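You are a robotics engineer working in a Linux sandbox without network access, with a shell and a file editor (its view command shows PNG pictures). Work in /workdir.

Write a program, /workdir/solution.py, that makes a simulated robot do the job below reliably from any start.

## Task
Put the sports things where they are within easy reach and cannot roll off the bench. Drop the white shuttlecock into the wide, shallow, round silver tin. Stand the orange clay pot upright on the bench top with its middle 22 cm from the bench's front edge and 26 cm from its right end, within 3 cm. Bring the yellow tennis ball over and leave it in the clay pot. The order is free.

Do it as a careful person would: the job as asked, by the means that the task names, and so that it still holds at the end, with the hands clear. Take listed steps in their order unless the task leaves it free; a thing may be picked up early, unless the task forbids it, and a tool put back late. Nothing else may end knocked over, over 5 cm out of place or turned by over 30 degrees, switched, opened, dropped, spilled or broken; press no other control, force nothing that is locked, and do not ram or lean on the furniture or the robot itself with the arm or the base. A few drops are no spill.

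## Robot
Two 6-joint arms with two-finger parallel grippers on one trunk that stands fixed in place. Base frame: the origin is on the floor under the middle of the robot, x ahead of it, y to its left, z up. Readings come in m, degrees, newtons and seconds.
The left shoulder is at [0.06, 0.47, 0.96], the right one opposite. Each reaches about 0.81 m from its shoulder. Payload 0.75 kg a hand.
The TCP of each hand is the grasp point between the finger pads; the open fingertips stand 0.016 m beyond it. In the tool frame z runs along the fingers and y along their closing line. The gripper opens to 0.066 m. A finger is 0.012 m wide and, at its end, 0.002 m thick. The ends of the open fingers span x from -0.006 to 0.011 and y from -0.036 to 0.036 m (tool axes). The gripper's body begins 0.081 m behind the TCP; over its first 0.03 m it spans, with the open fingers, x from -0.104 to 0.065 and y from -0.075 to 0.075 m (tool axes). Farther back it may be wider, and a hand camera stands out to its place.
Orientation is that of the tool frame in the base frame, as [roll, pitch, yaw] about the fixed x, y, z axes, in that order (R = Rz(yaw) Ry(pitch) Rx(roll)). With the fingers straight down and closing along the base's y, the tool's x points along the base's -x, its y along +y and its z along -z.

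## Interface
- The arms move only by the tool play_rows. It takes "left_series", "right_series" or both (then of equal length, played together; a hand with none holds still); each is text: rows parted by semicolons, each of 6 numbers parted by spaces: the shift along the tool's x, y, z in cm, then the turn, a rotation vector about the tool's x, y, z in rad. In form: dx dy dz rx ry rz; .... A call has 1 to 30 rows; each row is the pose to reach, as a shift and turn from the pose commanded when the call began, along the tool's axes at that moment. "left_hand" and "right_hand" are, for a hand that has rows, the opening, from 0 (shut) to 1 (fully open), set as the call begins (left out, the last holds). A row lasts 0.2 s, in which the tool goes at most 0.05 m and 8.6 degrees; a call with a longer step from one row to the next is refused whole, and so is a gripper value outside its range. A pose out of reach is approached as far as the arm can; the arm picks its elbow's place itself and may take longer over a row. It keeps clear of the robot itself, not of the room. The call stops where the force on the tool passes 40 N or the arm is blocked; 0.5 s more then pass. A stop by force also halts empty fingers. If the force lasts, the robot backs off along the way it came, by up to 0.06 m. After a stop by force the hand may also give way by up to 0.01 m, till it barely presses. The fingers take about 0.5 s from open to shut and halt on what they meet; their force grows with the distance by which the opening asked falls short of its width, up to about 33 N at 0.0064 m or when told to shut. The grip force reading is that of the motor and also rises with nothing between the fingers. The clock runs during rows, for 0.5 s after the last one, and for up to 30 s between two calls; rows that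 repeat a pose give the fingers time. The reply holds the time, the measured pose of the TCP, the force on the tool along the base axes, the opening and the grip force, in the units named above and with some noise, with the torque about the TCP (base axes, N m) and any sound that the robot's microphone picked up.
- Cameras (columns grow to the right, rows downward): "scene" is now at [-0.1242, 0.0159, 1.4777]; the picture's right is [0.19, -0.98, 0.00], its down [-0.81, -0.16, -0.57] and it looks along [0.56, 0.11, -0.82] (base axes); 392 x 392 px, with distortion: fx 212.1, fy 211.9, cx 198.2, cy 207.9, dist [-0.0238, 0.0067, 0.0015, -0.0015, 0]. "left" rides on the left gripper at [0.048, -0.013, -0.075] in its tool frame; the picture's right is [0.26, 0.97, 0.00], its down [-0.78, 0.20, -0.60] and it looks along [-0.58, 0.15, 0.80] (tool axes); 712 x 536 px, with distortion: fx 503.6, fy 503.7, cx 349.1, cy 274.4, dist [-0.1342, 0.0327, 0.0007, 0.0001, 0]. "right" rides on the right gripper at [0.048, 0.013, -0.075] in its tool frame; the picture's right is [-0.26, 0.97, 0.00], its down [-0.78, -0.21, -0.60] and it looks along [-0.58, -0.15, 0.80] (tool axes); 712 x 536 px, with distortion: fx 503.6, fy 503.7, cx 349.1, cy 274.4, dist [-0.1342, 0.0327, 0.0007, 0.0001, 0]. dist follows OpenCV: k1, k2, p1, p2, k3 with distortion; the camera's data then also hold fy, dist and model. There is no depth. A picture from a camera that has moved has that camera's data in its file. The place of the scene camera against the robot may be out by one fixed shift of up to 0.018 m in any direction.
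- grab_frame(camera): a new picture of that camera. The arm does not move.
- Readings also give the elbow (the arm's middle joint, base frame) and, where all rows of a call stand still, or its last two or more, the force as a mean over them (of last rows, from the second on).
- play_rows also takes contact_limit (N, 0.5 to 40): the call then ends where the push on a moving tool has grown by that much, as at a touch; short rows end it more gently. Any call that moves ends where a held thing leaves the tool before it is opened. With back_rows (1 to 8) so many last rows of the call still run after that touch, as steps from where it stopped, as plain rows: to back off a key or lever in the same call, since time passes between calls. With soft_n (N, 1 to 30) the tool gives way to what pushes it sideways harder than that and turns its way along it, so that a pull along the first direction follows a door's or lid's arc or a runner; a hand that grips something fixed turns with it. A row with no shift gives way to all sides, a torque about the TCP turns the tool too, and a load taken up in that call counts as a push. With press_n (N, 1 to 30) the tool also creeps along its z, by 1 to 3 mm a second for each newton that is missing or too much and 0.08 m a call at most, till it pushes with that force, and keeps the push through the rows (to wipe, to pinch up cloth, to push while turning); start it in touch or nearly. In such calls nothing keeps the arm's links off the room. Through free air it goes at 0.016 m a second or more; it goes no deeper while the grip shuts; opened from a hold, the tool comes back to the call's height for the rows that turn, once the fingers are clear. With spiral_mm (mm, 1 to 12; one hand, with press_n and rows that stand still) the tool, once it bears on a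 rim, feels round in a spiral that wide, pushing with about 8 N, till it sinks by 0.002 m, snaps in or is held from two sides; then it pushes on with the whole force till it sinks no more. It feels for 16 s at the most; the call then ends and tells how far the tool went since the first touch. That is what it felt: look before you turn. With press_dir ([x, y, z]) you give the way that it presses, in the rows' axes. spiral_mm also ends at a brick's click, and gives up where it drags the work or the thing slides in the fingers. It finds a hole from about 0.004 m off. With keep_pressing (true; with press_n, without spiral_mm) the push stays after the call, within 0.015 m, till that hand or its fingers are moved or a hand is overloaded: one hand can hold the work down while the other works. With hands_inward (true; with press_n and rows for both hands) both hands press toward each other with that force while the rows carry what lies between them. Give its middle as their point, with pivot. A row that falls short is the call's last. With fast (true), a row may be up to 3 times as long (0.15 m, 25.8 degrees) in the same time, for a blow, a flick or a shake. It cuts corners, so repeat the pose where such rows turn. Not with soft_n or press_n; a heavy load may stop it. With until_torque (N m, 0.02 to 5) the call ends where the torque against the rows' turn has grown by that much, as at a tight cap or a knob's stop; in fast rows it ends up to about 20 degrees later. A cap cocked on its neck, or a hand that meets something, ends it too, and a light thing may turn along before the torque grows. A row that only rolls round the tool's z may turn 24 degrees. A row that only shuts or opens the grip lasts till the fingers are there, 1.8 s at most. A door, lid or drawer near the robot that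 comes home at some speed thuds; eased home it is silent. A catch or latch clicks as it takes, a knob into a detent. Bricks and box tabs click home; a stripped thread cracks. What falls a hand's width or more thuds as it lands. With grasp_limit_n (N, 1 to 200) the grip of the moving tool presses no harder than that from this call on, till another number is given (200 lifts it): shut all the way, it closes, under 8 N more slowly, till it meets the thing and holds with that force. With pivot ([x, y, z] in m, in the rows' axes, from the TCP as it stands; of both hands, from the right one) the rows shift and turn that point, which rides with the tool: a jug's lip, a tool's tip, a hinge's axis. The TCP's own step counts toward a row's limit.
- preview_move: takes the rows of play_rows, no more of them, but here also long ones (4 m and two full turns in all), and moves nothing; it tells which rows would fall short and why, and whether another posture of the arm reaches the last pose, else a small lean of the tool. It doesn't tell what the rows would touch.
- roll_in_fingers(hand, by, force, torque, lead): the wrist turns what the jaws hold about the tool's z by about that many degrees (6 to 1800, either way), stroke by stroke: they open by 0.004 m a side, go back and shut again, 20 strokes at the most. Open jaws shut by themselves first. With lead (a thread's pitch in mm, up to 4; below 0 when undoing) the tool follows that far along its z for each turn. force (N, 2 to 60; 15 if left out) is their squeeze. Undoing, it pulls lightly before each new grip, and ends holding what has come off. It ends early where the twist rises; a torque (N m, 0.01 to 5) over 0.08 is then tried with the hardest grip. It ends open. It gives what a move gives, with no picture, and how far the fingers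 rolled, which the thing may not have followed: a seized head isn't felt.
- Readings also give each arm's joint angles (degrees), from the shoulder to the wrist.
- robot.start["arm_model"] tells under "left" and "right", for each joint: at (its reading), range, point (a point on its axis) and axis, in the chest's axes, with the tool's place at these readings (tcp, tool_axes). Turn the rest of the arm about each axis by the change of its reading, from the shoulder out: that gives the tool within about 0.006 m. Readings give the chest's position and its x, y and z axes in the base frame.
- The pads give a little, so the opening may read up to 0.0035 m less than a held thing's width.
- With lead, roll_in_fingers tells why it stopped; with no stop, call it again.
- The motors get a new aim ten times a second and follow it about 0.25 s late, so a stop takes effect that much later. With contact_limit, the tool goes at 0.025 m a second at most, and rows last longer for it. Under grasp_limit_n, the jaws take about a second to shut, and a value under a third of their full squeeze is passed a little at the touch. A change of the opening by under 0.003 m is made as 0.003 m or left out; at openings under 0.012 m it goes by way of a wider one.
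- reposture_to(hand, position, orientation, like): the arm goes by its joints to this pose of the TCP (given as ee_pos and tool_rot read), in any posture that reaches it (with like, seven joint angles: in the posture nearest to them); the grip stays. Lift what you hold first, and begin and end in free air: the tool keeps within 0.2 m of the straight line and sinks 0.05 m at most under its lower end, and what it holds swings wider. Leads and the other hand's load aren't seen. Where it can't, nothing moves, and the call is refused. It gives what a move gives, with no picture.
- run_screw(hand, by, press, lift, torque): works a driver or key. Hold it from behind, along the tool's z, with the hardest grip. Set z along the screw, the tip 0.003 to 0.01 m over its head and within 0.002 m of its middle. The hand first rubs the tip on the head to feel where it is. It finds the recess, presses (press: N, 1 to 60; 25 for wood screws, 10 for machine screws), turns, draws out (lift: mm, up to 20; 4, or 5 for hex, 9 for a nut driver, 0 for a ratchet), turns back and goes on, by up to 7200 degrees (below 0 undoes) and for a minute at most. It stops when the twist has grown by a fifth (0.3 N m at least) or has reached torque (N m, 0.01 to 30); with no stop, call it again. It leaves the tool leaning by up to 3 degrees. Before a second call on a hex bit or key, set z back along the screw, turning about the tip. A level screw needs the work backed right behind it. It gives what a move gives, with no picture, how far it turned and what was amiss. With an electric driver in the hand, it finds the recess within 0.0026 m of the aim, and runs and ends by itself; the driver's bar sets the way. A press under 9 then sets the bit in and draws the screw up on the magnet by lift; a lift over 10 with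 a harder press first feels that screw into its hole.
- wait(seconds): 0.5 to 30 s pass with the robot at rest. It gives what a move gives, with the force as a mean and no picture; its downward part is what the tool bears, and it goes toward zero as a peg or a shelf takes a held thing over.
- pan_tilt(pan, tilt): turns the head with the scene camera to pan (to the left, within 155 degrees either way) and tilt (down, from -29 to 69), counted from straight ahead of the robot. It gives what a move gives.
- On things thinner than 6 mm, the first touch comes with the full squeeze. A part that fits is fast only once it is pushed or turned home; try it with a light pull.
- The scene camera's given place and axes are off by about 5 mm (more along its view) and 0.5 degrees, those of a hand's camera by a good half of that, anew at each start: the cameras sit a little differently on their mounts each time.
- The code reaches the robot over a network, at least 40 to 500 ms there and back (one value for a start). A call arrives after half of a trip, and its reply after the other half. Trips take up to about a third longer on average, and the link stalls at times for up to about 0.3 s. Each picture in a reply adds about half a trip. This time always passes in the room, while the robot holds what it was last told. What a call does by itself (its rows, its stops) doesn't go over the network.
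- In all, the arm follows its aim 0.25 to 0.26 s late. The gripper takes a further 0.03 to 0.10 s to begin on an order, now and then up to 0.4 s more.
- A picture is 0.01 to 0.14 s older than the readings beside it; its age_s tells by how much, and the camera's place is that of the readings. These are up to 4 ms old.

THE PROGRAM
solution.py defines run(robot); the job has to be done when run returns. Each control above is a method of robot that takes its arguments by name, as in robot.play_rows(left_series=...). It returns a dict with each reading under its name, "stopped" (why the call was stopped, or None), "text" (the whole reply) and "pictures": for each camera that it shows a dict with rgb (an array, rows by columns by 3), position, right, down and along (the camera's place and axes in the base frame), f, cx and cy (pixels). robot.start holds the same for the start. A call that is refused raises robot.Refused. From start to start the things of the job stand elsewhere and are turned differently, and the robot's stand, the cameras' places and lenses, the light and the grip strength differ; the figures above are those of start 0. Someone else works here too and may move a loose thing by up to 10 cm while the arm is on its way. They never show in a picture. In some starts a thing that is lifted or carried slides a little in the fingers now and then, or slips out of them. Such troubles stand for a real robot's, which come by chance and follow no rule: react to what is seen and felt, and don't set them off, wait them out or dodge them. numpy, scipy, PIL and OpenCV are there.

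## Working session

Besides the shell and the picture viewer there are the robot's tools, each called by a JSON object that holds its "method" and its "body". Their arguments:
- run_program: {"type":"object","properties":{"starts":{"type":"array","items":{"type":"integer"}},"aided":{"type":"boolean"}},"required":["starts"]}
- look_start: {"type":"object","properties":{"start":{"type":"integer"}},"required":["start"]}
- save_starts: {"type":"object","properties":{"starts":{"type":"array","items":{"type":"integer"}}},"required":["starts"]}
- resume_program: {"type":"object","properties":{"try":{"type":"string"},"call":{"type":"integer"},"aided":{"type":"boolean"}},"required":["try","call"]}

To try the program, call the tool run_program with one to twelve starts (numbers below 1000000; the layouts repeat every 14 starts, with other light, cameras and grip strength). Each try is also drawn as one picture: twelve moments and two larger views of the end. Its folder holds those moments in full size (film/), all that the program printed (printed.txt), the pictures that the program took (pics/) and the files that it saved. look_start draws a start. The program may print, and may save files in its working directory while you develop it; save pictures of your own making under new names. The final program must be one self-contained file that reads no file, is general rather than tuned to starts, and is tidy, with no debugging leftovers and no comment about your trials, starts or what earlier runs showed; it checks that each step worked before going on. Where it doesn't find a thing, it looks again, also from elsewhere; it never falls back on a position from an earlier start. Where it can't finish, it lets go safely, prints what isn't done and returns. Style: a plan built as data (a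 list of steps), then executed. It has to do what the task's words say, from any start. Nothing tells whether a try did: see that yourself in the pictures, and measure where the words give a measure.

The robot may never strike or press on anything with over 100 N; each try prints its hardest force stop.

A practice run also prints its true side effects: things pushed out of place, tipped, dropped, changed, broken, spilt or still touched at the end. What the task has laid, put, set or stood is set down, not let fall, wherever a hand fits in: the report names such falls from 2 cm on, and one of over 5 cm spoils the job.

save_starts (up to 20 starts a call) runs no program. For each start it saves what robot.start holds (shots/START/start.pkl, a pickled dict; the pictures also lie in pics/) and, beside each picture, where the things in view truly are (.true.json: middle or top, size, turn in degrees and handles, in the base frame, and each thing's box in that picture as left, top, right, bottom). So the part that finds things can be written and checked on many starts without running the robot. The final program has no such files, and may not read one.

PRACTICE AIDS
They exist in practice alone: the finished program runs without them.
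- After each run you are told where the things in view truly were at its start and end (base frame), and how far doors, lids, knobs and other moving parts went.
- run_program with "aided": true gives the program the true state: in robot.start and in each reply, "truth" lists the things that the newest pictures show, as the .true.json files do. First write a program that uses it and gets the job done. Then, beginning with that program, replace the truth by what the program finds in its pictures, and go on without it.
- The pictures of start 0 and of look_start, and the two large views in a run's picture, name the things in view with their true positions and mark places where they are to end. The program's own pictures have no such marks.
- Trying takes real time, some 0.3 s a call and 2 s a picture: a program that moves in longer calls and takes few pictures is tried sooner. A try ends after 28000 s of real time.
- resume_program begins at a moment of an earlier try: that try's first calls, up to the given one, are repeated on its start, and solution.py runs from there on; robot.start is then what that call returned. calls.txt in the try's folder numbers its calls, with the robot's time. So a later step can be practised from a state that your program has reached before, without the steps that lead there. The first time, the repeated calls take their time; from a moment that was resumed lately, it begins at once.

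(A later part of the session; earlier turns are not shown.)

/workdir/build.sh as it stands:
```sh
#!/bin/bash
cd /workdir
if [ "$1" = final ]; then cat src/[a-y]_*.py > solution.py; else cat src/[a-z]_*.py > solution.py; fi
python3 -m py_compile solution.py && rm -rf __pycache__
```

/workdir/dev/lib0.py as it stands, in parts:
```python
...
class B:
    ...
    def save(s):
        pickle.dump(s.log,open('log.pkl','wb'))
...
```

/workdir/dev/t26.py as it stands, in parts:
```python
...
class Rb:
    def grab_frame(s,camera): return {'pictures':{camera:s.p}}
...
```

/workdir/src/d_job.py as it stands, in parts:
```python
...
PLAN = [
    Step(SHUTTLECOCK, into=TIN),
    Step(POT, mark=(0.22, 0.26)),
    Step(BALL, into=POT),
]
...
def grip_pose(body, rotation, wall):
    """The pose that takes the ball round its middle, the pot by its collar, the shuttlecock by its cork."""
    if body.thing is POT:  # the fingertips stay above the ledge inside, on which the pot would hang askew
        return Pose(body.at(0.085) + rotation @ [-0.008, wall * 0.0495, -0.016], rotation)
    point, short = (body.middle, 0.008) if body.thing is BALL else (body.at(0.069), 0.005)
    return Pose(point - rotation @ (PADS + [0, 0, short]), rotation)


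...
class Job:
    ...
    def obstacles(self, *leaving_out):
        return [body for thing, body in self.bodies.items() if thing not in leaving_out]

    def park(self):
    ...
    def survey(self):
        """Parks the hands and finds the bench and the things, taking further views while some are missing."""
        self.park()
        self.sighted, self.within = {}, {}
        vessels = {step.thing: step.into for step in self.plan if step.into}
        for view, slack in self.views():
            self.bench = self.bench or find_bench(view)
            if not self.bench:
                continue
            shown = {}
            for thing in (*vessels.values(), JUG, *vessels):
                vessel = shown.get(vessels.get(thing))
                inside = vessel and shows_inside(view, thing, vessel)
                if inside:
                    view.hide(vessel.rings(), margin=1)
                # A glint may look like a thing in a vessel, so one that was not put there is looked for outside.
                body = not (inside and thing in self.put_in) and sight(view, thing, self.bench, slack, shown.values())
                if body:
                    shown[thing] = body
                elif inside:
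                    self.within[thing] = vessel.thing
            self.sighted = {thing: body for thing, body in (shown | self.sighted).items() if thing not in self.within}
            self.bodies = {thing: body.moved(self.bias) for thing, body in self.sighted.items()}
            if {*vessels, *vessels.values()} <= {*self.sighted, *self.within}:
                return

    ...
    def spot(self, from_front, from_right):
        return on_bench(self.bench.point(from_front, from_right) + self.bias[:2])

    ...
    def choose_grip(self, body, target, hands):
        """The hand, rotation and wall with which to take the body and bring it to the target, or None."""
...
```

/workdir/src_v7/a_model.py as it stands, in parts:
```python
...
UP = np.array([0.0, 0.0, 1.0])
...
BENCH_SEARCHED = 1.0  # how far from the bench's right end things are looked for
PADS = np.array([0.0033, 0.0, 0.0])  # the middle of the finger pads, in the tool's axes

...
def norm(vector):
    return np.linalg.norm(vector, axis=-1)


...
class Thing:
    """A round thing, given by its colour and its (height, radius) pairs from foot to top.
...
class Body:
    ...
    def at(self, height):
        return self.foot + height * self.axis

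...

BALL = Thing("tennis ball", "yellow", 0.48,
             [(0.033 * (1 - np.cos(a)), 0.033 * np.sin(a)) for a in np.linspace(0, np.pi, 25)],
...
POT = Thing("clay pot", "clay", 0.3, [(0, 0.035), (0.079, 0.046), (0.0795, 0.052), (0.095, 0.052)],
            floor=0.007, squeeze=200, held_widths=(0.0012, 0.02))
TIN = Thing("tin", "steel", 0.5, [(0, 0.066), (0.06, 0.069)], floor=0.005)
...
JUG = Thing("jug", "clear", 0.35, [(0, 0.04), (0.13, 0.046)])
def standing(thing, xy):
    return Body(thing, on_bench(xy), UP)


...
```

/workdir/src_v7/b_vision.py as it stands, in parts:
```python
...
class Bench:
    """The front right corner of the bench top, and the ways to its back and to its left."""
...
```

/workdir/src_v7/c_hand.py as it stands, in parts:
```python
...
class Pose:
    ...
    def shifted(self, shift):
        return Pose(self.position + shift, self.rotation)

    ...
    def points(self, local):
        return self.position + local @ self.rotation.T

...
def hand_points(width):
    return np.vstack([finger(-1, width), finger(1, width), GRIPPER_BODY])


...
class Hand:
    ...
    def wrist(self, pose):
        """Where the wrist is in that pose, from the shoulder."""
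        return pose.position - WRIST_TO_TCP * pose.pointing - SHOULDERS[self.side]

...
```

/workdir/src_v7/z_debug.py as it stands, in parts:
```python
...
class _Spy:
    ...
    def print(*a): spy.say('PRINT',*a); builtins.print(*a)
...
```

{"method": "run_program", "body": {"starts": [6001], "aided": true}}

```text
start 6001: the program ran to its end; ended at 187 s after 120 calls; force stops 0; side effects: none; picture: runs/026_start6001/film.png
truly, at the start (base frame, m): shuttlecock middle [0.417, 0.211, 0.902], turned 47.0 degrees; chain bath tin middle [0.555, 0.165, 0.89], turned -3.0 degrees; clay pot middle [0.615, -0.215, 0.907], turned -49.0 degrees; parts bench top top [0.43, 0.35, 0.86], turned -90.0 degrees; tennis ball middle [0.395, 0.102, 0.893], turned 1.0 degrees; oil measuring jug middle [0.54, 0.003, 0.925], turned -90.0 degrees; shop rag middle [0.47, 0.351, 0.861], its own corners [[0.339, 0.385, 0.861], [0.34, 0.383, 0.863], [0.575, 0.43, 0.863], [0.575, 0.432, 0.861]], 52% lying open
truly, at the end (base frame, m): shuttlecock middle [0.557, 0.165, 0.906], turned 57.0 degrees; chain bath tin middle [0.555, 0.165, 0.89], turned -3.0 degrees; clay pot middle [0.404, -0.091, 0.907], turned -27.0 degrees; parts bench top top [0.43, 0.35, 0.86], turned -90.0 degrees; tennis ball middle [0.406, -0.09, 0.898], turned -25.0 degrees; empty soda can middle [0.31, 0.7, 0.921], turned -90.0 degrees; wax pad middle [0.288, 0.625, 0.874]; wax tin middle [0.29, 0.49, 0.873], turned -90.0 degrees; empty soda can middle [0.31, 0.8, 0.921], turned -90.0 degrees; shop rag middle [0.47, 0.351, 0.861], its own corners [[0.339, 0.385, 0.861], [0.34, 0.383, 0.863], [0.575, 0.43, 0.863], [0.575, 0.432, 0.861]], 52% lying open; drill press chuck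 guard middle [0.395, -0.807, 1.208], turned to 0.0 degrees (shut 0.0, open 100.0)
truly, parts that move: drill press chuck guard turns from 0 (shut) to 100 (open) degrees: 0 at the start, 0 to 0 on the way, 0 at the end; knobs drawer slides from 0 (shut) to 408 (open) mm: 0 at the start, 0 to 0 on the way, 0 at the end; angles drawer slides from 0 (shut) to 408 (open) mm: 0 at the start, 0 to 0 on the way, 0 at the end; M12 x 16 drawer slides from 0 (shut) to 115 (open) mm: 0 at the start, 0 to 0 on the way, 0 at the end; 32 mm bearing drawer slides from 0 (shut) to 115 (open) mm: 0 at the start, 0 to 0 on the way, 0 at the end; M10 x 16 drawer slides from 0 (shut) to 115 (open) mm: 0 at the start, 0 to 0 on the way, 0 at the end; M12 x 20 drawer slides from 0 (shut) to 115 (open) mm: 0 at the start, 0 to 0 on the way, 0 at the end; M10 x 20 drawer slides from 0 (shut) to 115 (open) mm: 0 at the start, 0 to 0 on the way, 0 at the end
All done.
```

```bash
cd /workdir && cat > solution.py <<'E'
def run(robot):
    s = robot.start
    print(s["text"])
    for t in s.get("truth") or []:
        print(t)
    r = robot.grab_frame(camera="scene")
    for t in r.get("truth") or []:
        print({k: v for k, v in t.items() if k != "box"})
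    robot.grab_frame(camera="right")
E
sed -n 60,70p runs/025_start6001/calls.txt; head -3 runs/025_start6001/calls.txt
```

```text
60 103.8 s grab_frame
61 106.7 s play_rows
62 106.8 s grab_frame
63 107.2 s grab_frame
64 109.3 s play_rows
65 111.5 s play_rows
66 113.2 s play_rows
67 115.5 s play_rows
68 117.5 s play_rows
69 118.5 s play_rows
70 118.7 s grab_frame
1 4.4 s play_rows
2 7.5 s play_rows
3 8.7 s pan_tilt
```

{"method": "resume_program", "body": {"try": "025_start6001", "call": 66, "aided": true}}

```text
start 6001: the program ran to its end; ended at 114 s after 2 calls; force stops 1, the hardest at 40 N; side effects: clay pot is still touched; picture: runs/027_start6001/film.png
truly, at the start (base frame, m): shuttlecock middle [0.417, 0.211, 0.902], turned 47.0 degrees; chain bath tin middle [0.555, 0.165, 0.89], turned -3.0 degrees; clay pot middle [0.615, -0.215, 0.907], turned -49.0 degrees; parts bench top top [0.43, 0.35, 0.86], turned -90.0 degrees; tennis ball middle [0.395, 0.102, 0.893], turned 1.0 degrees; oil measuring jug middle [0.54, 0.003, 0.925], turned -90.0 degrees; shop rag middle [0.47, 0.351, 0.861], its own corners [[0.339, 0.385, 0.861], [0.34, 0.383, 0.863], [0.575, 0.43, 0.863], [0.575, 0.432, 0.861]], 52% lying open
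truly, at the end (base frame, m): shuttlecock middle [0.558, 0.171, 0.906], turned 55.0 degrees; chain bath tin middle [0.555, 0.165, 0.89], turned -3.0 degrees; clay pot middle [0.683, -0.27, 0.908], turned -49.0 degrees; parts bench top top [0.43, 0.35, 0.86], turned -90.0 degrees; tennis ball middle [0.395, 0.102, 0.893], turned 1.0 degrees; M12 x 50 drawer middle [0.77, -0.26, 1.083], slid to 0.0 (shut 0.0, open 0.115); M12 x 40 drawer middle [0.77, -0.166, 1.083], slid to 0.0 (shut 0.0, open 0.115); M10 x 50 drawer middle [0.77, -0.26, 1.151], slid to 0.0 (shut 0.0, open 0.115); M10 x 40 drawer middle [0.77, -0.166, 1.151], slid to 0.0 (shut 0.0, open 0.115); M8 x 50 drawer middle [0.77, -0.26, 1.219], slid to 0.0 (shut 0.0, open 0.115); M12 x 30 drawer middle [0.77, -0.073, 1.083], slid to 0.0 (shut 0.0, open 0.115); empty soda can middle [0.31, 0.7, 0.921], turned -90.0 degrees; wax pad middle [0.288, 0.625, 0.874]; wax tin middle [0.29, 0.49, 0.873], turned -90.0 degrees; M8 x 40 drawer middle [0.77, -0.166, 1.219], slid to 0.0 (shut 0.0, open 0.115); M10 x 30 drawer middle [0.77, -0.073, 1.151], slid to 0.0 (shut 0.0, open 0.115)
truly, parts that move: drill press chuck guard turns from 0 (shut) to 100 (open) degrees: 0 at the start, 0 to 0 on the way, 0 at the end; knobs drawer slides from 0 (shut) to 408 (open) mm: 0 at the start, 0 to 0 on the way, 0 at the end; angles drawer slides from 0 (shut) to 408 (open) mm: 0 at the start, 0 to 0 on the way, 0 at the end; M10 x 16 drawer slides from 0 (shut) to 115 (open) mm: 0 at the start, 0 to 0 on the way, 0 at the end; M12 x 20 drawer slides from 0 (shut) to 115 (open) mm: 0 at the start, 0 to 0 on the way, 0 at the end; M16 washer drawer slides from 0 (shut) to 115 (open) mm: 0 at the start, 0 to 0 on the way,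 0 at the end; M10 x 20 drawer slides from 0 (shut) to 115 (open) mm: 0 at the start, 0 to 0 on the way, 0 at the end; M12 x 25 drawer slides from 0 (shut) to 115 (open) mm: 0 at the start, 0 to 0 on the way, 0 at the end
, 0.171, 0.906], 'size': [0.066, 0.066, 0.084], 'yaw': 55.0, 'tilt': 0, 'foot_top_z': [0.864, 0.948]}
{'name': 'chain bath tin', 'centre': [0.555, 0.165, 0.89], 'size': [0.14, 0.136, 0.06], 'yaw': -3.0, 'tilt': 0, 'foot_top_z': [0.86, 0.92]}
{'name': 'clay pot', 'centre': [0.683, -0.27, 0.908], 'size': [0.105, 0.102, 0.095], 'yaw': -49.0, 'tilt': 1, 'foot_top_z': [0.859, 0.957]}
{'name': 'parts bench top', 'top': [0.43, 0.35, 0.86], 'size': [1.24, 0.4], 'yaw': -90.0}
{'name': 'tennis ball', 'centre': [0.395, 0.102, 0.893], 'size': [0.066, 0.066, 0.066], 'yaw': 1.0, 'tilt': 0, 'foot_top_z': [0.86, 0.926]}
{'name': 'M12 x 50 drawer', 'centre': [0.77, -0.26, 1.083], 'handles': [[0.69, -0.26, 1.082]], 'moves': 'slides', 'axis': [-1.0, 0.0, 0.0], 'now': 0.0, 'shut_open': [0.0, 0.115]}
{'name': 'M12 x 40 drawer', 'centre': [0.77, -0.166, 1.083], 'handles': [[0.69, -0.166, 1.082]], 'moves': 'slides', 'axis': [-1.0, 0.0, 0.0], 'now': 0.0, 'shut_open': [0.0, 0.115]}
{'name': 'M10 x 50 drawer', 'centre': [0.77, -0.26, 1.151], 'handles': [[0.69, -0.26, 1.15]], 'moves': 'slides', 'axis': [-1.0, 0.0, 0.0], 'now': 0.0, 'shut_open': [0.0, 0.115]}
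{'name': 'M10 x 40 drawer', 'centre': [0.77, -0.166, 1.151], 'handles': [[0.69, -0.166, 1.15]], 'moves': 'slides', 'axis': [-1.0, 0.0, 0.0], 'now': 0.0, 'shut_open': [0.0, 0.115]}
{'name': 'M8 x 50 drawer', 'centre': [0.77, -0.26, 1.219], 'handles': [[0.69, -0.26, 1.218]], 'moves': 'slides', 'axis': [-1.0, 0.0, 0.0], 'now': 0.0, 'shut_open': [0.0, 0.115]}
{'name': 'M12 x 30 drawer', 'centre': [0.77, -0.073, 1.083], 'handles': [[0.69, -0.073, 1.082]], 'moves': 'slides', 'axis': [-1.0, 0.0, 0.0], 'now': 0.0, 'shut_open': [0.0, 0.115]}
{'name': 'empty soda can', 'centre': [0.31, 0.7, 0.921], 'size': [0.066, 0.066, 0.122], 'yaw': -90.0, 'tilt': 0, 'foot_top_z': [0.86, 0.982]}
{'name': 'wax pad', 'centre': [0.288, 0.625, 0.874], 'corners': [[0.319, 0.59, 0.876], [0.312, 0.665, 0.876], [0.257, 0.661, 0.876], [0.263, 0.585, 0.876]], 'top_z': 0.888}
{'name': 'wax tin', 'centre': [0.29, 0.49, 0.873], 'size': [0.104, 0.104, 0.026], 'yaw': -90.0, 'tilt': 0, 'foot_top_z': [0.86, 0.886]}
{'name': 'M8 x 40 drawer', 'centre': [0.77, -0.166, 1.219], 'handles': [[0.69, -0.166, 1.218]], 'moves': 'slides', 'axis': [-1.0, 0.0, 0.0], 'now': 0.0, 'shut_open': [0.0, 0.115]}
{'name': 'M10 x 30 drawer', 'centre': [0.77, -0.073, 1.151], 'handles': [[0.69, -0.073, 1.15]], 'moves': 'slides', 'axis': [-1.0, 0.0, 0.0], 'now': 0.0, 'shut_open': [0.0, 0.115]}
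```

```bash
cd /workdir && ./build.sh final && md5sum solution.py; head -c 2200 runs/027_start6001/printed.txt; ls runs/027_start6001 runs/027_start6001/pics; python3 - <<'E'
import json,glob
seen={}
for f in sorted(glob.glob('/workdir/shots/*/pics/000_scene.true.json')):
    T=json.load(open(f))['things']; b=[t for t in T if t['name']=='parts bench top']
    d=[t for t in T if 'drawer' in t['name'] and t.get('centre',[0,0,0])[2]>1.0 and 'handles' in t]
    if b and d: print(f.split('/')[3],b[0]['top'],'handle x',sorted({round(t['handles'][0][0],3) for t in d}),'lowest',min(t['centre'][2] for t in d))
E
```

```text
d9512781f5244c002067c21ce396be68  solution.py
t: 113.2
left_ee_pos: [0.2137, 0.5548, 1.151]
left_tool_rot: [-178.1, 1.9, -179.8]
left_ft_force: [0.8, 1.4, 4.4]
left_torque: [-0.17, 0.26, 0.0]
left_gripper_width: 0.0656
left_gripper_force: 0.1
left_joint angles: [-31.9, -31.9, 0.0, 101.5, 2.8, 109.8, -30.8]
left_elbow: [-0.032, 0.4129, 1.2461]
right_ee_pos: [0.6832, -0.324, 0.9608]
right_tool_rot: [179.7, 38.2, -178.6]
right_ft_force: [-6.5, -0.9, 1.4]
right_torque: [0.13, -1.96, -0.01]
right_gripper_width: 0.0046
right_gripper_force: 32.9
right_joint angles: [15.9, 35.8, 0.0, 63.9, -12.5, 43.7, 20.5]
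right_elbow: [0.275, -0.4092, 1.168]
right joints allow a turn about the tool's z of: [150.0, -190.0]
chest position: [-0.0004, -0.0, 0.9599]
chest axes: [[1.0, 0.0, 0.0005], [0.0, 1.0, 0.0001], [-0.0005, -0.0001, 1.0]]
head pan, tilt: [0.0, 48.1]
stops so far: 1, the hardest at 40 N
stopped in row 6 (right hand): the force on the tool passed its limit at 40 N (the readings are from after the stop); the commanded pose is now the measured one
{'name': 'shuttlecock', 'centre': [0.558, 0.171, 0.906], 'size': [0.066, 0.066, 0.084], 'yaw': 55.0, 'tilt': 0, 'foot_top_z': [0.864, 0.948]}
{'name': 'chain bath tin', 'centre': [0.555, 0.165, 0.89], 'size': [0.14, 0.136, 0.06], 'yaw': -3.0, 'tilt': 0, 'foot_top_z': [0.86, 0.92]}
{'name': 'clay pot', 'centre': [0.683, -0.27, 0.908], 'size': [0.105, 0.102, 0.095], 'yaw': -49.0, 'tilt': 1, 'foot_top_z': [0.859, 0.957]}
{'name': 'parts bench top', 'top': [0.43, 0.35, 0.86], 'size': [1.24, 0.4], 'yaw': -90.0}
{'name': 'tennis ball', 'centre': [0.395, 0.102, 0.893], 'size': [0.066, 0.066, 0.066], 'yaw': 1.0, 'tilt': 0, 'foot_top_z': [0.86, 0.926]}
{'name': 'M12 x 40 drawer', 'centre': [0.77, -0.166, 1.083], 'handles': [[0.69, -0.166, 1.082]], 'moves': 'slides', 'axis': [-1.0, 0.0, 0.0], 'now': 0.0, 'shut_open': [0.0, 0.115]}
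{'name': 'M10 x 50 drawer', 'centre': [0.77, -0.26, 1.151], 'handles': [[0.69, -0.26, 1.15]], 'moves': 'slides', 'axis': [-1.0, 0.0, 0.0], 'now': 0.0, 'shut_open': [0.0, 0.115]}
{'name': 'M10 x 40 drawer', 'centre': [0.77, -0.166, 1.151], 'handles': [[0.69, -0.166, 1.15]], 'moves': 'slides', 'axis': [-1.0, 0.0, 0.0], 'now': 0.0, 'shut_open': [0.0, 0.115]}
{runs/027_start6001:
calls.txt
film
film.png
pics
printed.txt
solution.py

runs/027_start6001/pics:
085_scene.json
085_scene.png
086_right.json
086_right.png
101 [0.43, 0.3, 0.86] handle x [0.69] lowest 1.083
105 [0.43, 0.3, 0.86] handle x [0.69] lowest 1.083
115 [0.43, 0.3, 0.86] handle x [0.69] lowest 1.083
119 [0.43, 0.3, 0.86] handle x [0.69] lowest 1.083
137 [0.43, 0.3, 0.86] handle x [0.69] lowest 1.083
```

View /workdir/runs/027_start6001/film.png

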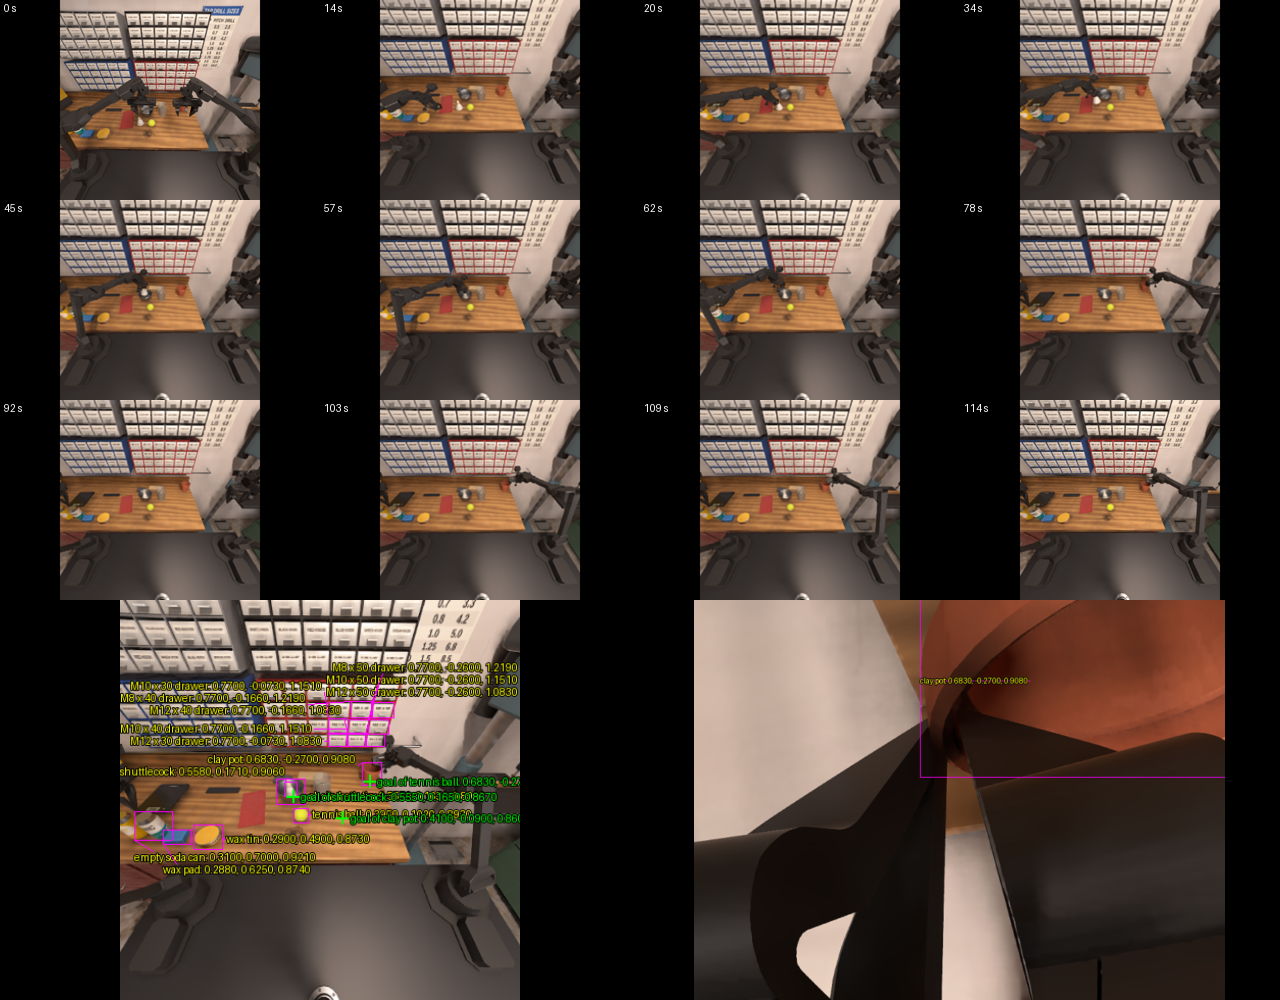

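```bash
cd /workdir && grep -n "class Bench" -B3 -A48 src/b_vision.py; grep -n "obstacles(" src/*.py; python3 - <<'E'
from PIL import Image, ImageDraw
fs=['runs/025_start6001/pics/067_right','runs/025_start6001/pics/072_right','runs/027_start6001/pics/085_scene']
o=Image.new('RGB',(712*2,536*2))
for i,f in enumerate(fs):
    im=Image.open(f+'.png').convert('RGB')
    if 'scene' in f: im=im.crop((230,110,349,199)).resize((712,536),Image.LANCZOS)
    o.paste(im,(712*(i%2),536*(i//2)))
im=Image.open('runs/025_start6001/pics/065_scene.png').convert('RGB').crop((230,110,349,199)).resize((712,536),Image.LANCZOS); o.paste(im,(712,536))
o.save('m1.png')
E
```

```text
176-
177-
178-@dataclass
179:class Bench:
180-    """The front right corner of the bench top, and the ways to its back and to its left."""
181-
182-    corner: np.ndarray
183-    axes: np.ndarray
184-
185-    def point(self, from_front, from_right):
186-        return self.corner + np.array([from_front, from_right]) @ self.axes
187-
188-    def holds(self, xy, margin=0.0):
189-        back, left = np.moveaxis((xy - self.corner) @ self.axes.T, -1, 0)
190-        return (back > margin) & (back < BENCH_DEPTH - margin) & (left > margin) & (left < BENCH_SEARCHED)
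191-
192-
193-def straight_line(along, across):
194-    """Slope and offset of the line across(along) that most points lie on, or None if there are too few."""
195-    if len(along) < 40:
196-        return None
197-    picks = np.linspace(0, len(along) - 1, 12).astype(int)
198-    lines = [np.polyfit(along[[i, j]], across[[i, j]], 1) for i in picks for j in picks if i < j]
199-    near = max((abs(np.polyval(line, along) - across) < 0.004 for line in lines), key=np.sum)
200-    return np.polyfit(along[near], across[near], 1) if near.sum() >= 40 else None
201-
202-
203-def find_bench(view):
204-    """Finds the front edge and the right end of the bench top, or returns None."""
205-    xs, ys = np.arange(0.0, 0.8, 0.002), np.arange(-0.8, 0.8, 0.002)
206-    points = np.dstack(np.broadcast_arrays(xs[:, None], ys, BENCH_HEIGHT))
207-    wood = (view.sample(view.colours["wood"] * view.seen, view.project(points)) > 0.5).astype(np.uint8)
208-    wood = cv2.morphologyEx(wood, cv2.MORPH_OPEN, np.ones((11, 11)))
209-    count, labels, stats, _ = cv2.connectedComponentsWithStats(wood)
210-    if count < 2:
211-        return None
212-    top = labels == 1 + np.argmax(stats[1:, cv2.CC_STAT_AREA])
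213-    columns = np.flatnonzero(top.any(axis=0))[:400]
214-    rows = np.flatnonzero(top.any(axis=1))[:240]
215-    front = straight_line(ys[columns], xs[top.argmax(axis=0)[columns]])
216-    end = straight_line(xs[rows], ys[top.argmax(axis=1)[rows]])
217-    if front is None or end is None or abs(front[0] + end[0]) > 0.1:
218-        return None
219-    corner = np.linalg.solve([[1, -front[0]], [-end[0], 1]], [front[1], end[1]])
220-    bench = Bench(corner, unit(np.array([[1, end[0]], [front[0], 1]])))
221-    if view.sample(view.seen, view.project(on_bench(bench.point(0.1, -0.04))[None]))[0] < 0.99:
222-        return None
223-    # The wood's front face shows as a darker band; the top begins just behind where it gets lighter.
224-    depths = np.arange(0.0, 0.04, 0.001)
225-    strip = np.array([[on_bench(bench.point(back, left)) for back in depths] for left in np.arange(0.03, 0.5, 0.005)])
226-    light = np.median(np.exp(view.sample(view.light, view.project(strip))), axis=0)
227-    band = depths[8 + np.argmax(gaussian_filter1d(light, 1.5, order=1)[8:30])]
src/d_job.py:109:    def obstacles(self, *leaving_out):
src/d_job.py:115:                hand.travel(Pose(PARKED[side], aimed(0, 0)), self.obstacles(), within=0.02)
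src/d_job.py:130:            self.hands[side].travel(Pose(np.array(position), aimed(yaw, 0)), self.obstacles(), within=0.02)
src/d_job.py:175:        taken = self.obstacles(thing)
src/d_job.py:186:        obstacles = self.obstacles(held.thing, vessel)
src/d_job.py:203:        obstacles = self.obstacles(body.thing)
src/d_job.py:243:            hand.travel(viewing_pose(self.bodies[thing], rotation), self.obstacles(), within=0.012)
src/d_job.py:311:            hand.travel(hover, self.obstacles(), 0.006)
src/d_job.py:315:                            key=lambda pose: hand.cost([pose], self.obstacles(), hand.width, hand.held))
src/d_job.py:316:                hand.travel(aside, self.obstacles(), 0.012)
src/d_job.py:343:        hand.travel(hovering_pose(hand.held, rotation, target), self.obstacles(), 0.004)
```

View /workdir/m1.png

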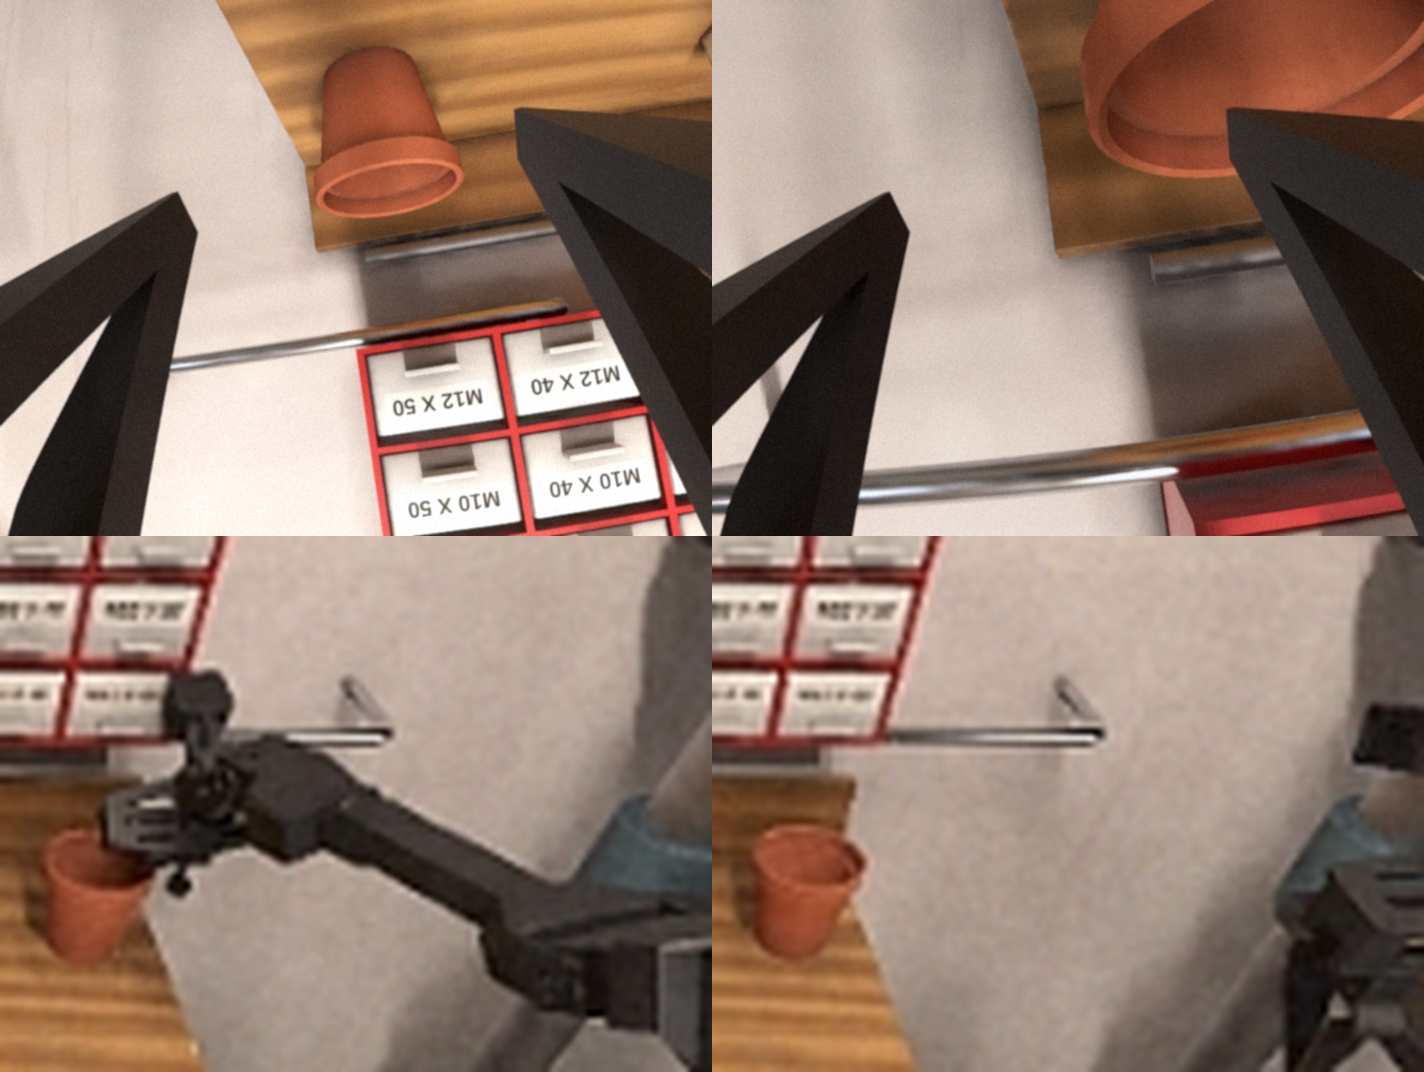

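```bash
cd /workdir && python3 - <<'E'
p='src/a_model.py'; s=open(p).read()
old='''PADS = np.array('''
new='''CABINET_FRONT, CABINET_UNDERSIDE = 0.495, 0.18  # behind the bench's front edge, and over its top
PADS = np.array('''
assert s.count(old)==1; s=s.replace(old,new)
old='''BALL = Thing("tennis ball"'''
new='''@dataclass
class Cabinets:
    """The wall cabinets that overhang the bench: a point on their lower front edge, and the way to the wall."""

    edge: np.ndarray
    back: np.ndarray

    def distance(self, points):
        gaps = self.edge - points
        return norm(np.maximum(np.c_[gaps[:, :2] @ self.back, gaps[:, 2]], 0))


BALL = Thing("tennis ball"'''
assert s.count(old)==1; s=s.replace(old,new); open(p,'w').write(s)
p='src/d_job.py'; s=open(p).read()
old='''        return [body for thing, body in self.bodies.items() if thing not in leaving_out]
'''
new='''        if not self.bench:
            return []
        cabinets = Cabinets(self.spot(CABINET_FRONT, 0.2) + CABINET_UNDERSIDE * UP, self.bench.axes[0])
        return [cabinets, *(body for thing, body in self.bodies.items() if thing not in leaving_out)]
'''
assert s.count(old)==1; s=s.replace(old,new); open(p,'w').write(s)
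E
cat > dev/t34.py <<'E'
exec(open('/workdir/dev/load.py').read())
from multiprocessing import Pool
class R: start={}
def job(yc,**at):
    j=Job(R,PLAN); j.bench=Bench(np.array([0.19,yc-0.7]),np.eye(2))
    j.bodies={t:standing(t,xy) for t,xy in ((TIN,at['tin']),(POT,at['pot']),(JUG,at['jug']),(BALL,at['ball']))}
    return j
def show(j,thing,target,front):
    global CABINET_FRONT
    CABINET_FRONT=front; c=j.choose_grip(j.bodies[thing],target,j.hands.values()); CABINET_FRONT=0.495
    if not c: return 'NONE'.ljust(30)
    h,r,w=c; g=grip_pose(j.bodies[thing],r,w); cab=j.obstacles()[0]
    room=min(cab.distance(p.points(hand_points(0.066))).min() for p in (g,g.shifted(0.04*UP)))
    return '%s t%2.0f y%4.0f w%2d room%3.0f s%3.0f'%(h.side[0],np.degrees(np.arccos(-r[2,2])),np.degrees(np.arctan2(-r[0,1],r[1,1])),w,room*1000,1000*norm(h.wrist(g)))
def one(a):
    yc,x,left=a
    j=job(yc,tin=(0.55,yc-0.185),pot=(x,yc-0.7+left),jug=(0.55,yc-0.35),ball=(0.39,yc-0.25))
    t=j.spot(.22,.26)
    return '%.2f x%.2f left%.2f | %s | %s'%(yc,x,left,show(j,POT,t,2.0),show(j,POT,t,0.495))
if __name__=='__main__':
    with Pool(2) as p:
        for l in p.imap(one,list(product((0.3,0.4),(0.56,0.62,0.66,0.69,0.71),(0.05,0.11,0.17,0.23)))): print(l,flush=True)
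E
OMP_NUM_THREADS=1 OPENBLAS_NUM_THREADS=1 timeout 570 python3 dev/t34.py
```

```text
0.30 x0.56 left0.05 | r t10 y  13 w-1 room 10 s526 | r t10 y  13 w 1 room 33 s526
0.30 x0.56 left0.11 | r t15 y  20 w-1 room 14 s524 | r t15 y  20 w 1 room 48 s524
0.30 x0.56 left0.17 | r t20 y  26 w-1 room 21 s527 | r t20 y  26 w 1 room 63 s527
0.30 x0.56 left0.23 | r t25 y  31 w-1 room 28 s534 | r t30 y  31 w-1 room 38 s516
0.30 x0.62 left0.05 | r t25 y  12 w-1 room  0 s525 | r t20 y  57 w 1 room 35 s527
0.30 x0.62 left0.11 | r t30 y  18 w-1 room  0 s520 | r t25 y  48 w 1 room 35 s524
0.30 x0.62 left0.17 | r t35 y  23 w-1 room  0 s522 | r t35 y  23 w 1 room 35 s522
0.30 x0.62 left0.23 | r t35 y  13 w-1 room  7 s536 | r t35 y  -2 w-1 room 25 s536
0.30 x0.66 left0.05 | r t35 y  11 w-1 room  0 s524 | r t45 y  41 w 1 room 27 s483
0.30 x0.66 left0.11 | r t35 y  17 w-1 room  0 s538 | r t40 y  47 w 1 room 19 s512
0.30 x0.66 left0.17 | r t35 y   7 w-1 room  0 s546 | r t45 y  37 w 1 room 25 s512
0.30 x0.66 left0.23 | r t40 y  12 w-1 room  0 s552 | r t50 y  -3 w-1 room 25 s525
0.30 x0.69 left0.05 | r t35 y  26 w 1 room  0 s542 | r t50 y -34 w-1 room  5 s516
0.30 x0.69 left0.11 | r t40 y   1 w-1 room  0 s537 | r t50 y  31 w 1 room  4 s505
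0.30 x0.69 left0.17 | r t45 y   6 w-1 room  0 s539 | r t50 y  36 w 1 room  5 s523
0.30 x0.69 left0.23 | r t50 y  10 w-1 room  0 s546 | r t50 y  40 w 1 room  4 s546
0.30 x0.71 left0.05 | r t40 y  -5 w-1 room  0 s543 | NONE                          
0.30 x0.71 left0.11 | r t45 y   0 w-1 room  0 s539 | NONE                          
0.30 x0.71 left0.17 | r t50 y   5 w-1 room  0 s541 | NONE                          
0.30 x0.71 left0.23 | r t50 y  10 w-1 room  0 s563 | NONE                          
0.40 x0.56 left0.05 | r t20 y  24 w-1 room 22 s519 | r t20 y  24 w 1 room 62 s519
0.40 x0.56 left0.11 | r t25 y  29 w-1 room 29 s525 | r t25 y  29 w 1 room 77 s525
0.40 x0.56 left0.17 | r t30 y  34 w-1 room 36 s536 | r t30 y  34 w-1 room 36 s536
0.40 x0.56 left0.23 | r t35 y  54 w 1 room110 s541 | r t35 y  54 w 1 room110 s541
0.40 x0.62 left0.05 | r t30 y  21 w-1 room  0 s533 | r t35 y  21 w 1 room 34 s515
0.40 x0.62 left0.11 | r t35 y  27 w-1 room  0 s538 | r t35 y  27 w 1 room 37 s538
0.40 x0.62 left0.17 | r t40 y  16 w-1 room 16 s537 | r t40 y  46 w 1 room 59 s537
0.40 x0.62 left0.23 | r t45 y  21 w-1 room 23 s552 | r t50 y  21 w-1 room 36 s537
0.40 x0.66 left0.05 | r t35 y   5 w-1 room  0 s540 | r t45 y  35 w 1 room 24 s505
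0.40 x0.66 left0.11 | r t40 y  10 w-1 room  0 s544 | r t45 y  40 w 1 room 26 s527
0.40 x0.66 left0.17 | r t45 y  15 w-1 room  0 s554 | r t50 y  30 w 1 room 33 s547
0.40 x0.66 left0.23 | r t50 y  19 w-1 room  0 s569 | r t50 y  49 w 1 room 27 s569
0.40 x0.69 left0.05 | r t40 y   4 w-1 room  0 s549 | r t50 y  34 w 1 room  5 s516
0.40 x0.69 left0.11 | r t45 y   9 w-1 room  0 s554 | r t50 y  39 w 1 room  5 s538
0.40 x0.69 left0.17 | r t50 y  13 w-1 room  0 s563 | r t50 y  28 w 1 room  3 s573
0.40 x0.69 left0.23 | NONE                           | NONE                          
0.40 x0.71 left0.05 | r t45 y  34 w 1 room  0 s550 | NONE                          
0.40 x0.71 left0.11 | r t50 y   8 w-1 room  0 s556 | NONE                          
0.40 x0.71 left0.17 | r t50 y  43 w 1 room  0 s581 | NONE                          
0.40 x0.71 left0.23 | NONE                           | NONE                          
```

```bash
cd /workdir && sed -i 's/^CABINET_FRONT, CABINET_UNDERSIDE = 0.495, 0.18 /CABINET_FRONT, CABINET_UNDERSIDE = 0.505, 0.18 /' src/a_model.py && grep -n CABINET_FRONT src/*.py && sed -i 's/0\.495/0.505/g; s/(0.56,0.62,0.66,0.69,0.71)/(0.62,0.66,0.685,0.70)/' dev/t34.py && OMP_NUM_THREADS=1 OPENBLAS_NUM_THREADS=1 timeout 570 python3 dev/t34.py | cut -d'|' -f1,3; cat hooks/paths.py; cat hooks/sweep.py | head -40
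```

```text
src/a_model.py:21:CABINET_FRONT, CABINET_UNDERSIDE = 0.505, 0.18  # behind the bench's front edge, and over its top
src/d_job.py:112:        cabinets = Cabinets(self.spot(CABINET_FRONT, 0.2) + CABINET_UNDERSIDE * UP, self.bench.axes[0])
0.30 x0.62 left0.05 | r t20 y  42 w 1 room 30 s526
0.30 x0.62 left0.11 | r t30 y  18 w 1 room 30 s520
0.30 x0.62 left0.17 | r t35 y  23 w 1 room 45 s522
0.30 x0.62 left0.23 | r t35 y  -2 w-1 room 35 s536
0.30 x0.66 left0.05 | r t40 y  41 w 1 room 27 s498
0.30 x0.66 left0.11 | r t35 y  47 w 1 room 21 s527
0.30 x0.66 left0.17 | r t40 y  37 w 1 room 24 s529
0.30 x0.66 left0.23 | r t45 y  57 w 1 room 26 s539
0.30 x0.69 left0.05 | r t50 y  26 w 1 room 17 s486
0.30 x0.69 left0.11 | r t50 y  31 w 1 room 19 s500
0.30 x0.69 left0.17 | r t50 y  36 w 1 room 20 s518
0.30 x0.69 left0.23 | r t50 y  41 w 1 room 19 s541
0.30 x0.70 left0.05 | r t50 y  41 w 1 room  4 s506
0.30 x0.70 left0.11 | r t50 y  31 w 1 room  4 s514
0.30 x0.70 left0.17 | r t50 y  36 w 1 room  5 s532
0.30 x0.70 left0.23 | r t50 y  40 w 1 room  4 s555
0.40 x0.62 left0.05 | r t30 y  21 w 1 room 32 s533
0.40 x0.62 left0.11 | r t35 y  27 w 1 room 47 s538
0.40 x0.62 left0.17 | r t40 y  46 w 1 room 69 s537
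0.40 x0.62 left0.23 | r t45 y  21 w-1 room 33 s552
0.40 x0.66 left0.05 | r t35 y  50 w 1 room 21 s539
0.40 x0.66 left0.11 | r t40 y  40 w 1 room 26 s544
0.40 x0.66 left0.17 | r t45 y  45 w 1 room 35 s554
0.40 x0.66 left0.23 | r t50 y  49 w 1 room 37 s569
0.40 x0.69 left0.05 | r t50 y  34 w 1 room 20 s512
0.40 x0.69 left0.11 | r t50 y  39 w 1 room 20 s533
0.40 x0.69 left0.17 | r t50 y  44 w 1 room 16 s559
0.40 x0.69 left0.23 | NONE                          
0.40 x0.70 left0.05 | r t50 y  34 w 1 room  5 s525
0.40 x0.70 left0.11 | r t50 y  39 w 1 room  5 s547
0.40 x0.70 left0.17 | r t50 y  28 w 1 room  3 s581
0.40 x0.70 left0.23 | NONE                          

def _prelude(spy):
    """dev only: forces the rare paths"""
    global sight
    st={'blind':3,'relay':True,'moved':set()}
    # the mark lies where the ball is
    ball=spy.truth['tennis ball']['centre']
    top=[t for t in spy.start['truth'] if t['name']=='parts bench top'][0]
    ty=(top.get('top') or top.get('centre'))[1]
    PLAN[1]=Step(POT,mark=(max(ball[0]-0.19,0.14),ball[1]-0.02-(ty-0.7)))
    print('HOOK mark',PLAN[1].mark, 'goal',0.19+PLAN[1].mark[0],ty-0.7+PLAN[1].mark[1])
    _sight=sight
    def sight(view,thing,*a,**k):
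        if thing is SHUTTLECOCK and st['blind']:
            st['blind']-=1; return None
        return _sight(view,thing,*a,**k)
    _cg=Job.choose_grip
    def cg(j,body,target,hands):
        if st['relay'] and body.thing is SHUTTLECOCK:
            st['relay']=False; spy.say('HOOK relay'); return None
        return _cg(j,body,target,hands)
    Job.choose_grip=cg
    _lu=Job.line_up
    def lu(j,hand,vessel):
        if vessel not in st['moved']:
            st['moved'].add(vessel); spy.say('HOOK vessel thought elsewhere')
            d=np.array([-0.04,0.04 if vessel is TIN else -0.04,0])
            j.sighted[vessel]=j.sighted[vessel].moved(d); j.bodies[vessel]=j.bodies[vessel].moved(d)
        return _lu(j,hand,vessel)
    Job.line_up=lu

def _prelude(spy):
    """dev only: pictures with the hand beside the vessel"""
    _lu=Job.line_up; rec=[]
    def lu(j,hand,vessel):
        rot=_lu(j,hand,vessel)
        for r,a in [(0.085,a) for a in range(0,360,45)]+[(0.045,a) for a in range(0,360,90)]:
            b=j.bodies[vessel].moved(r*np.array([np.cos(np.radians(a)),np.sin(np.radians(a)),0]))
            keep=j.bodies[vessel]; c,ro=j.choose_rest(hand,hand.held,b)
            if ro is None: continue
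            hand.travel(hovering_pose(hand.held,ro,b),j.obstacles(),0.008)
            v=j.head_view(*HEAD_POSES[0]); i=len(spy.log)-1
            rec.append((i,vessel.name,hand.side,r,a,hand.held.thing.name,hand.held.foot,hand.held.axis,j.bias,j.sighted[vessel].foot,j.bench.corner,j.bench.axes))
            spy.say('SWEEP',vessel.name,r,a)
        _pk.dump(rec,open('sweep.pkl','wb'))
        return _lu(j,hand,vessel)
    Job.line_up=lu
```

```bash
cd /workdir && ./build.sh && echo built
```

```text
built
```

{"method": "resume_program", "body": {"try": "025_start6001", "call": 52, "aided": true}}

```text
start 6001: the program ran to its end; ended at 497 s after 273 calls; force stops 0; side effects: none; picture: runs/028_start6001/film.png
truly, at the start (base frame, m): shuttlecock middle [0.417, 0.211, 0.902], turned 47.0 degrees; chain bath tin middle [0.555, 0.165, 0.89], turned -3.0 degrees; clay pot middle [0.615, -0.215, 0.907], turned -49.0 degrees; parts bench top top [0.43, 0.35, 0.86], turned -90.0 degrees; tennis ball middle [0.395, 0.102, 0.893], turned 1.0 degrees; oil measuring jug middle [0.54, 0.003, 0.925], turned -90.0 degrees; shop rag middle [0.47, 0.351, 0.861], its own corners [[0.339, 0.385, 0.861], [0.34, 0.383, 0.863], [0.575, 0.43, 0.863], [0.575, 0.432, 0.861]], 52% lying open
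truly, at the end (base frame, m): shuttlecock middle [0.558, 0.171, 0.906], turned 55.0 degrees; chain bath tin middle [0.555, 0.165, 0.89], turned -3.0 degrees; clay pot middle [0.689, -0.269, 0.907], turned -50.0 degrees; parts bench top top [0.43, 0.35, 0.86], turned -90.0 degrees; tennis ball middle [0.303, 0.008, 0.893], turned -2.0 degrees; empty soda can middle [0.31, 0.7, 0.921], turned -90.0 degrees; wax pad middle [0.288, 0.625, 0.874]; wax tin middle [0.29, 0.49, 0.873], turned -90.0 degrees; empty soda can middle [0.31, 0.8, 0.921], turned -90.0 degrees; shop rag middle [0.47, 0.351, 0.861], its own corners [[0.339, 0.385, 0.861], [0.34, 0.383, 0.863], [0.575, 0.43, 0.863], [0.575, 0.432, 0.861]], 52% lying open; drill press chuck guard middle [0.395, -0.807, 1.208], turned to 0.0 degrees (shut 0.0, open 100.0)
truly, parts that move: drill press chuck guard turns from 0 (shut) to 100 (open) degrees: 0 at the start, 0 to 0 on the way, 0 at the end; knobs drawer slides from 0 (shut) to 408 (open) mm: 0 at the start, 0 to 0 on the way, 0 at the end; angles drawer slides from 0 (shut) to 408 (open) mm: 0 at the start, 0 to 0 on the way, 0 at the end; M10 x 16 drawer slides from 0 (shut) to 115 (open) mm: 0 at the start, 0 to 0 on the way, 0 at the end; M12 x 20 drawer slides from 0 (shut) to 115 (open) mm: 0 at the start, 0 to 0 on the way, 0 at the end; M16 washer drawer slides from 0 (shut) to 115 (open) mm: 0 at the start, 0 to 0 on the way, 0 at the end; M10 x 20 drawer slides from 0 (shut) to 115 (open) mm: 0 at the start, 0 to 0 on the way, 0 at the end; M12 x 25 drawer slides from 0 (shut) to 115 (open) mm: 0 at the start, 0 to 0 on the way, 0 at the end
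Setback: no hand can take the clay pot where it is
Setback: no hand can take the clay pot where it is
Setback: no hand can take the clay pot where it is
Setback: no hand can take the clay pot where it is
Setback: no hand can take the clay pot where it is
Setback: no hand can take the clay pot where it is
Setback: no hand can take the clay pot where it is
Not done: clay pot onto its mark; tennis ball into the clay pot
```

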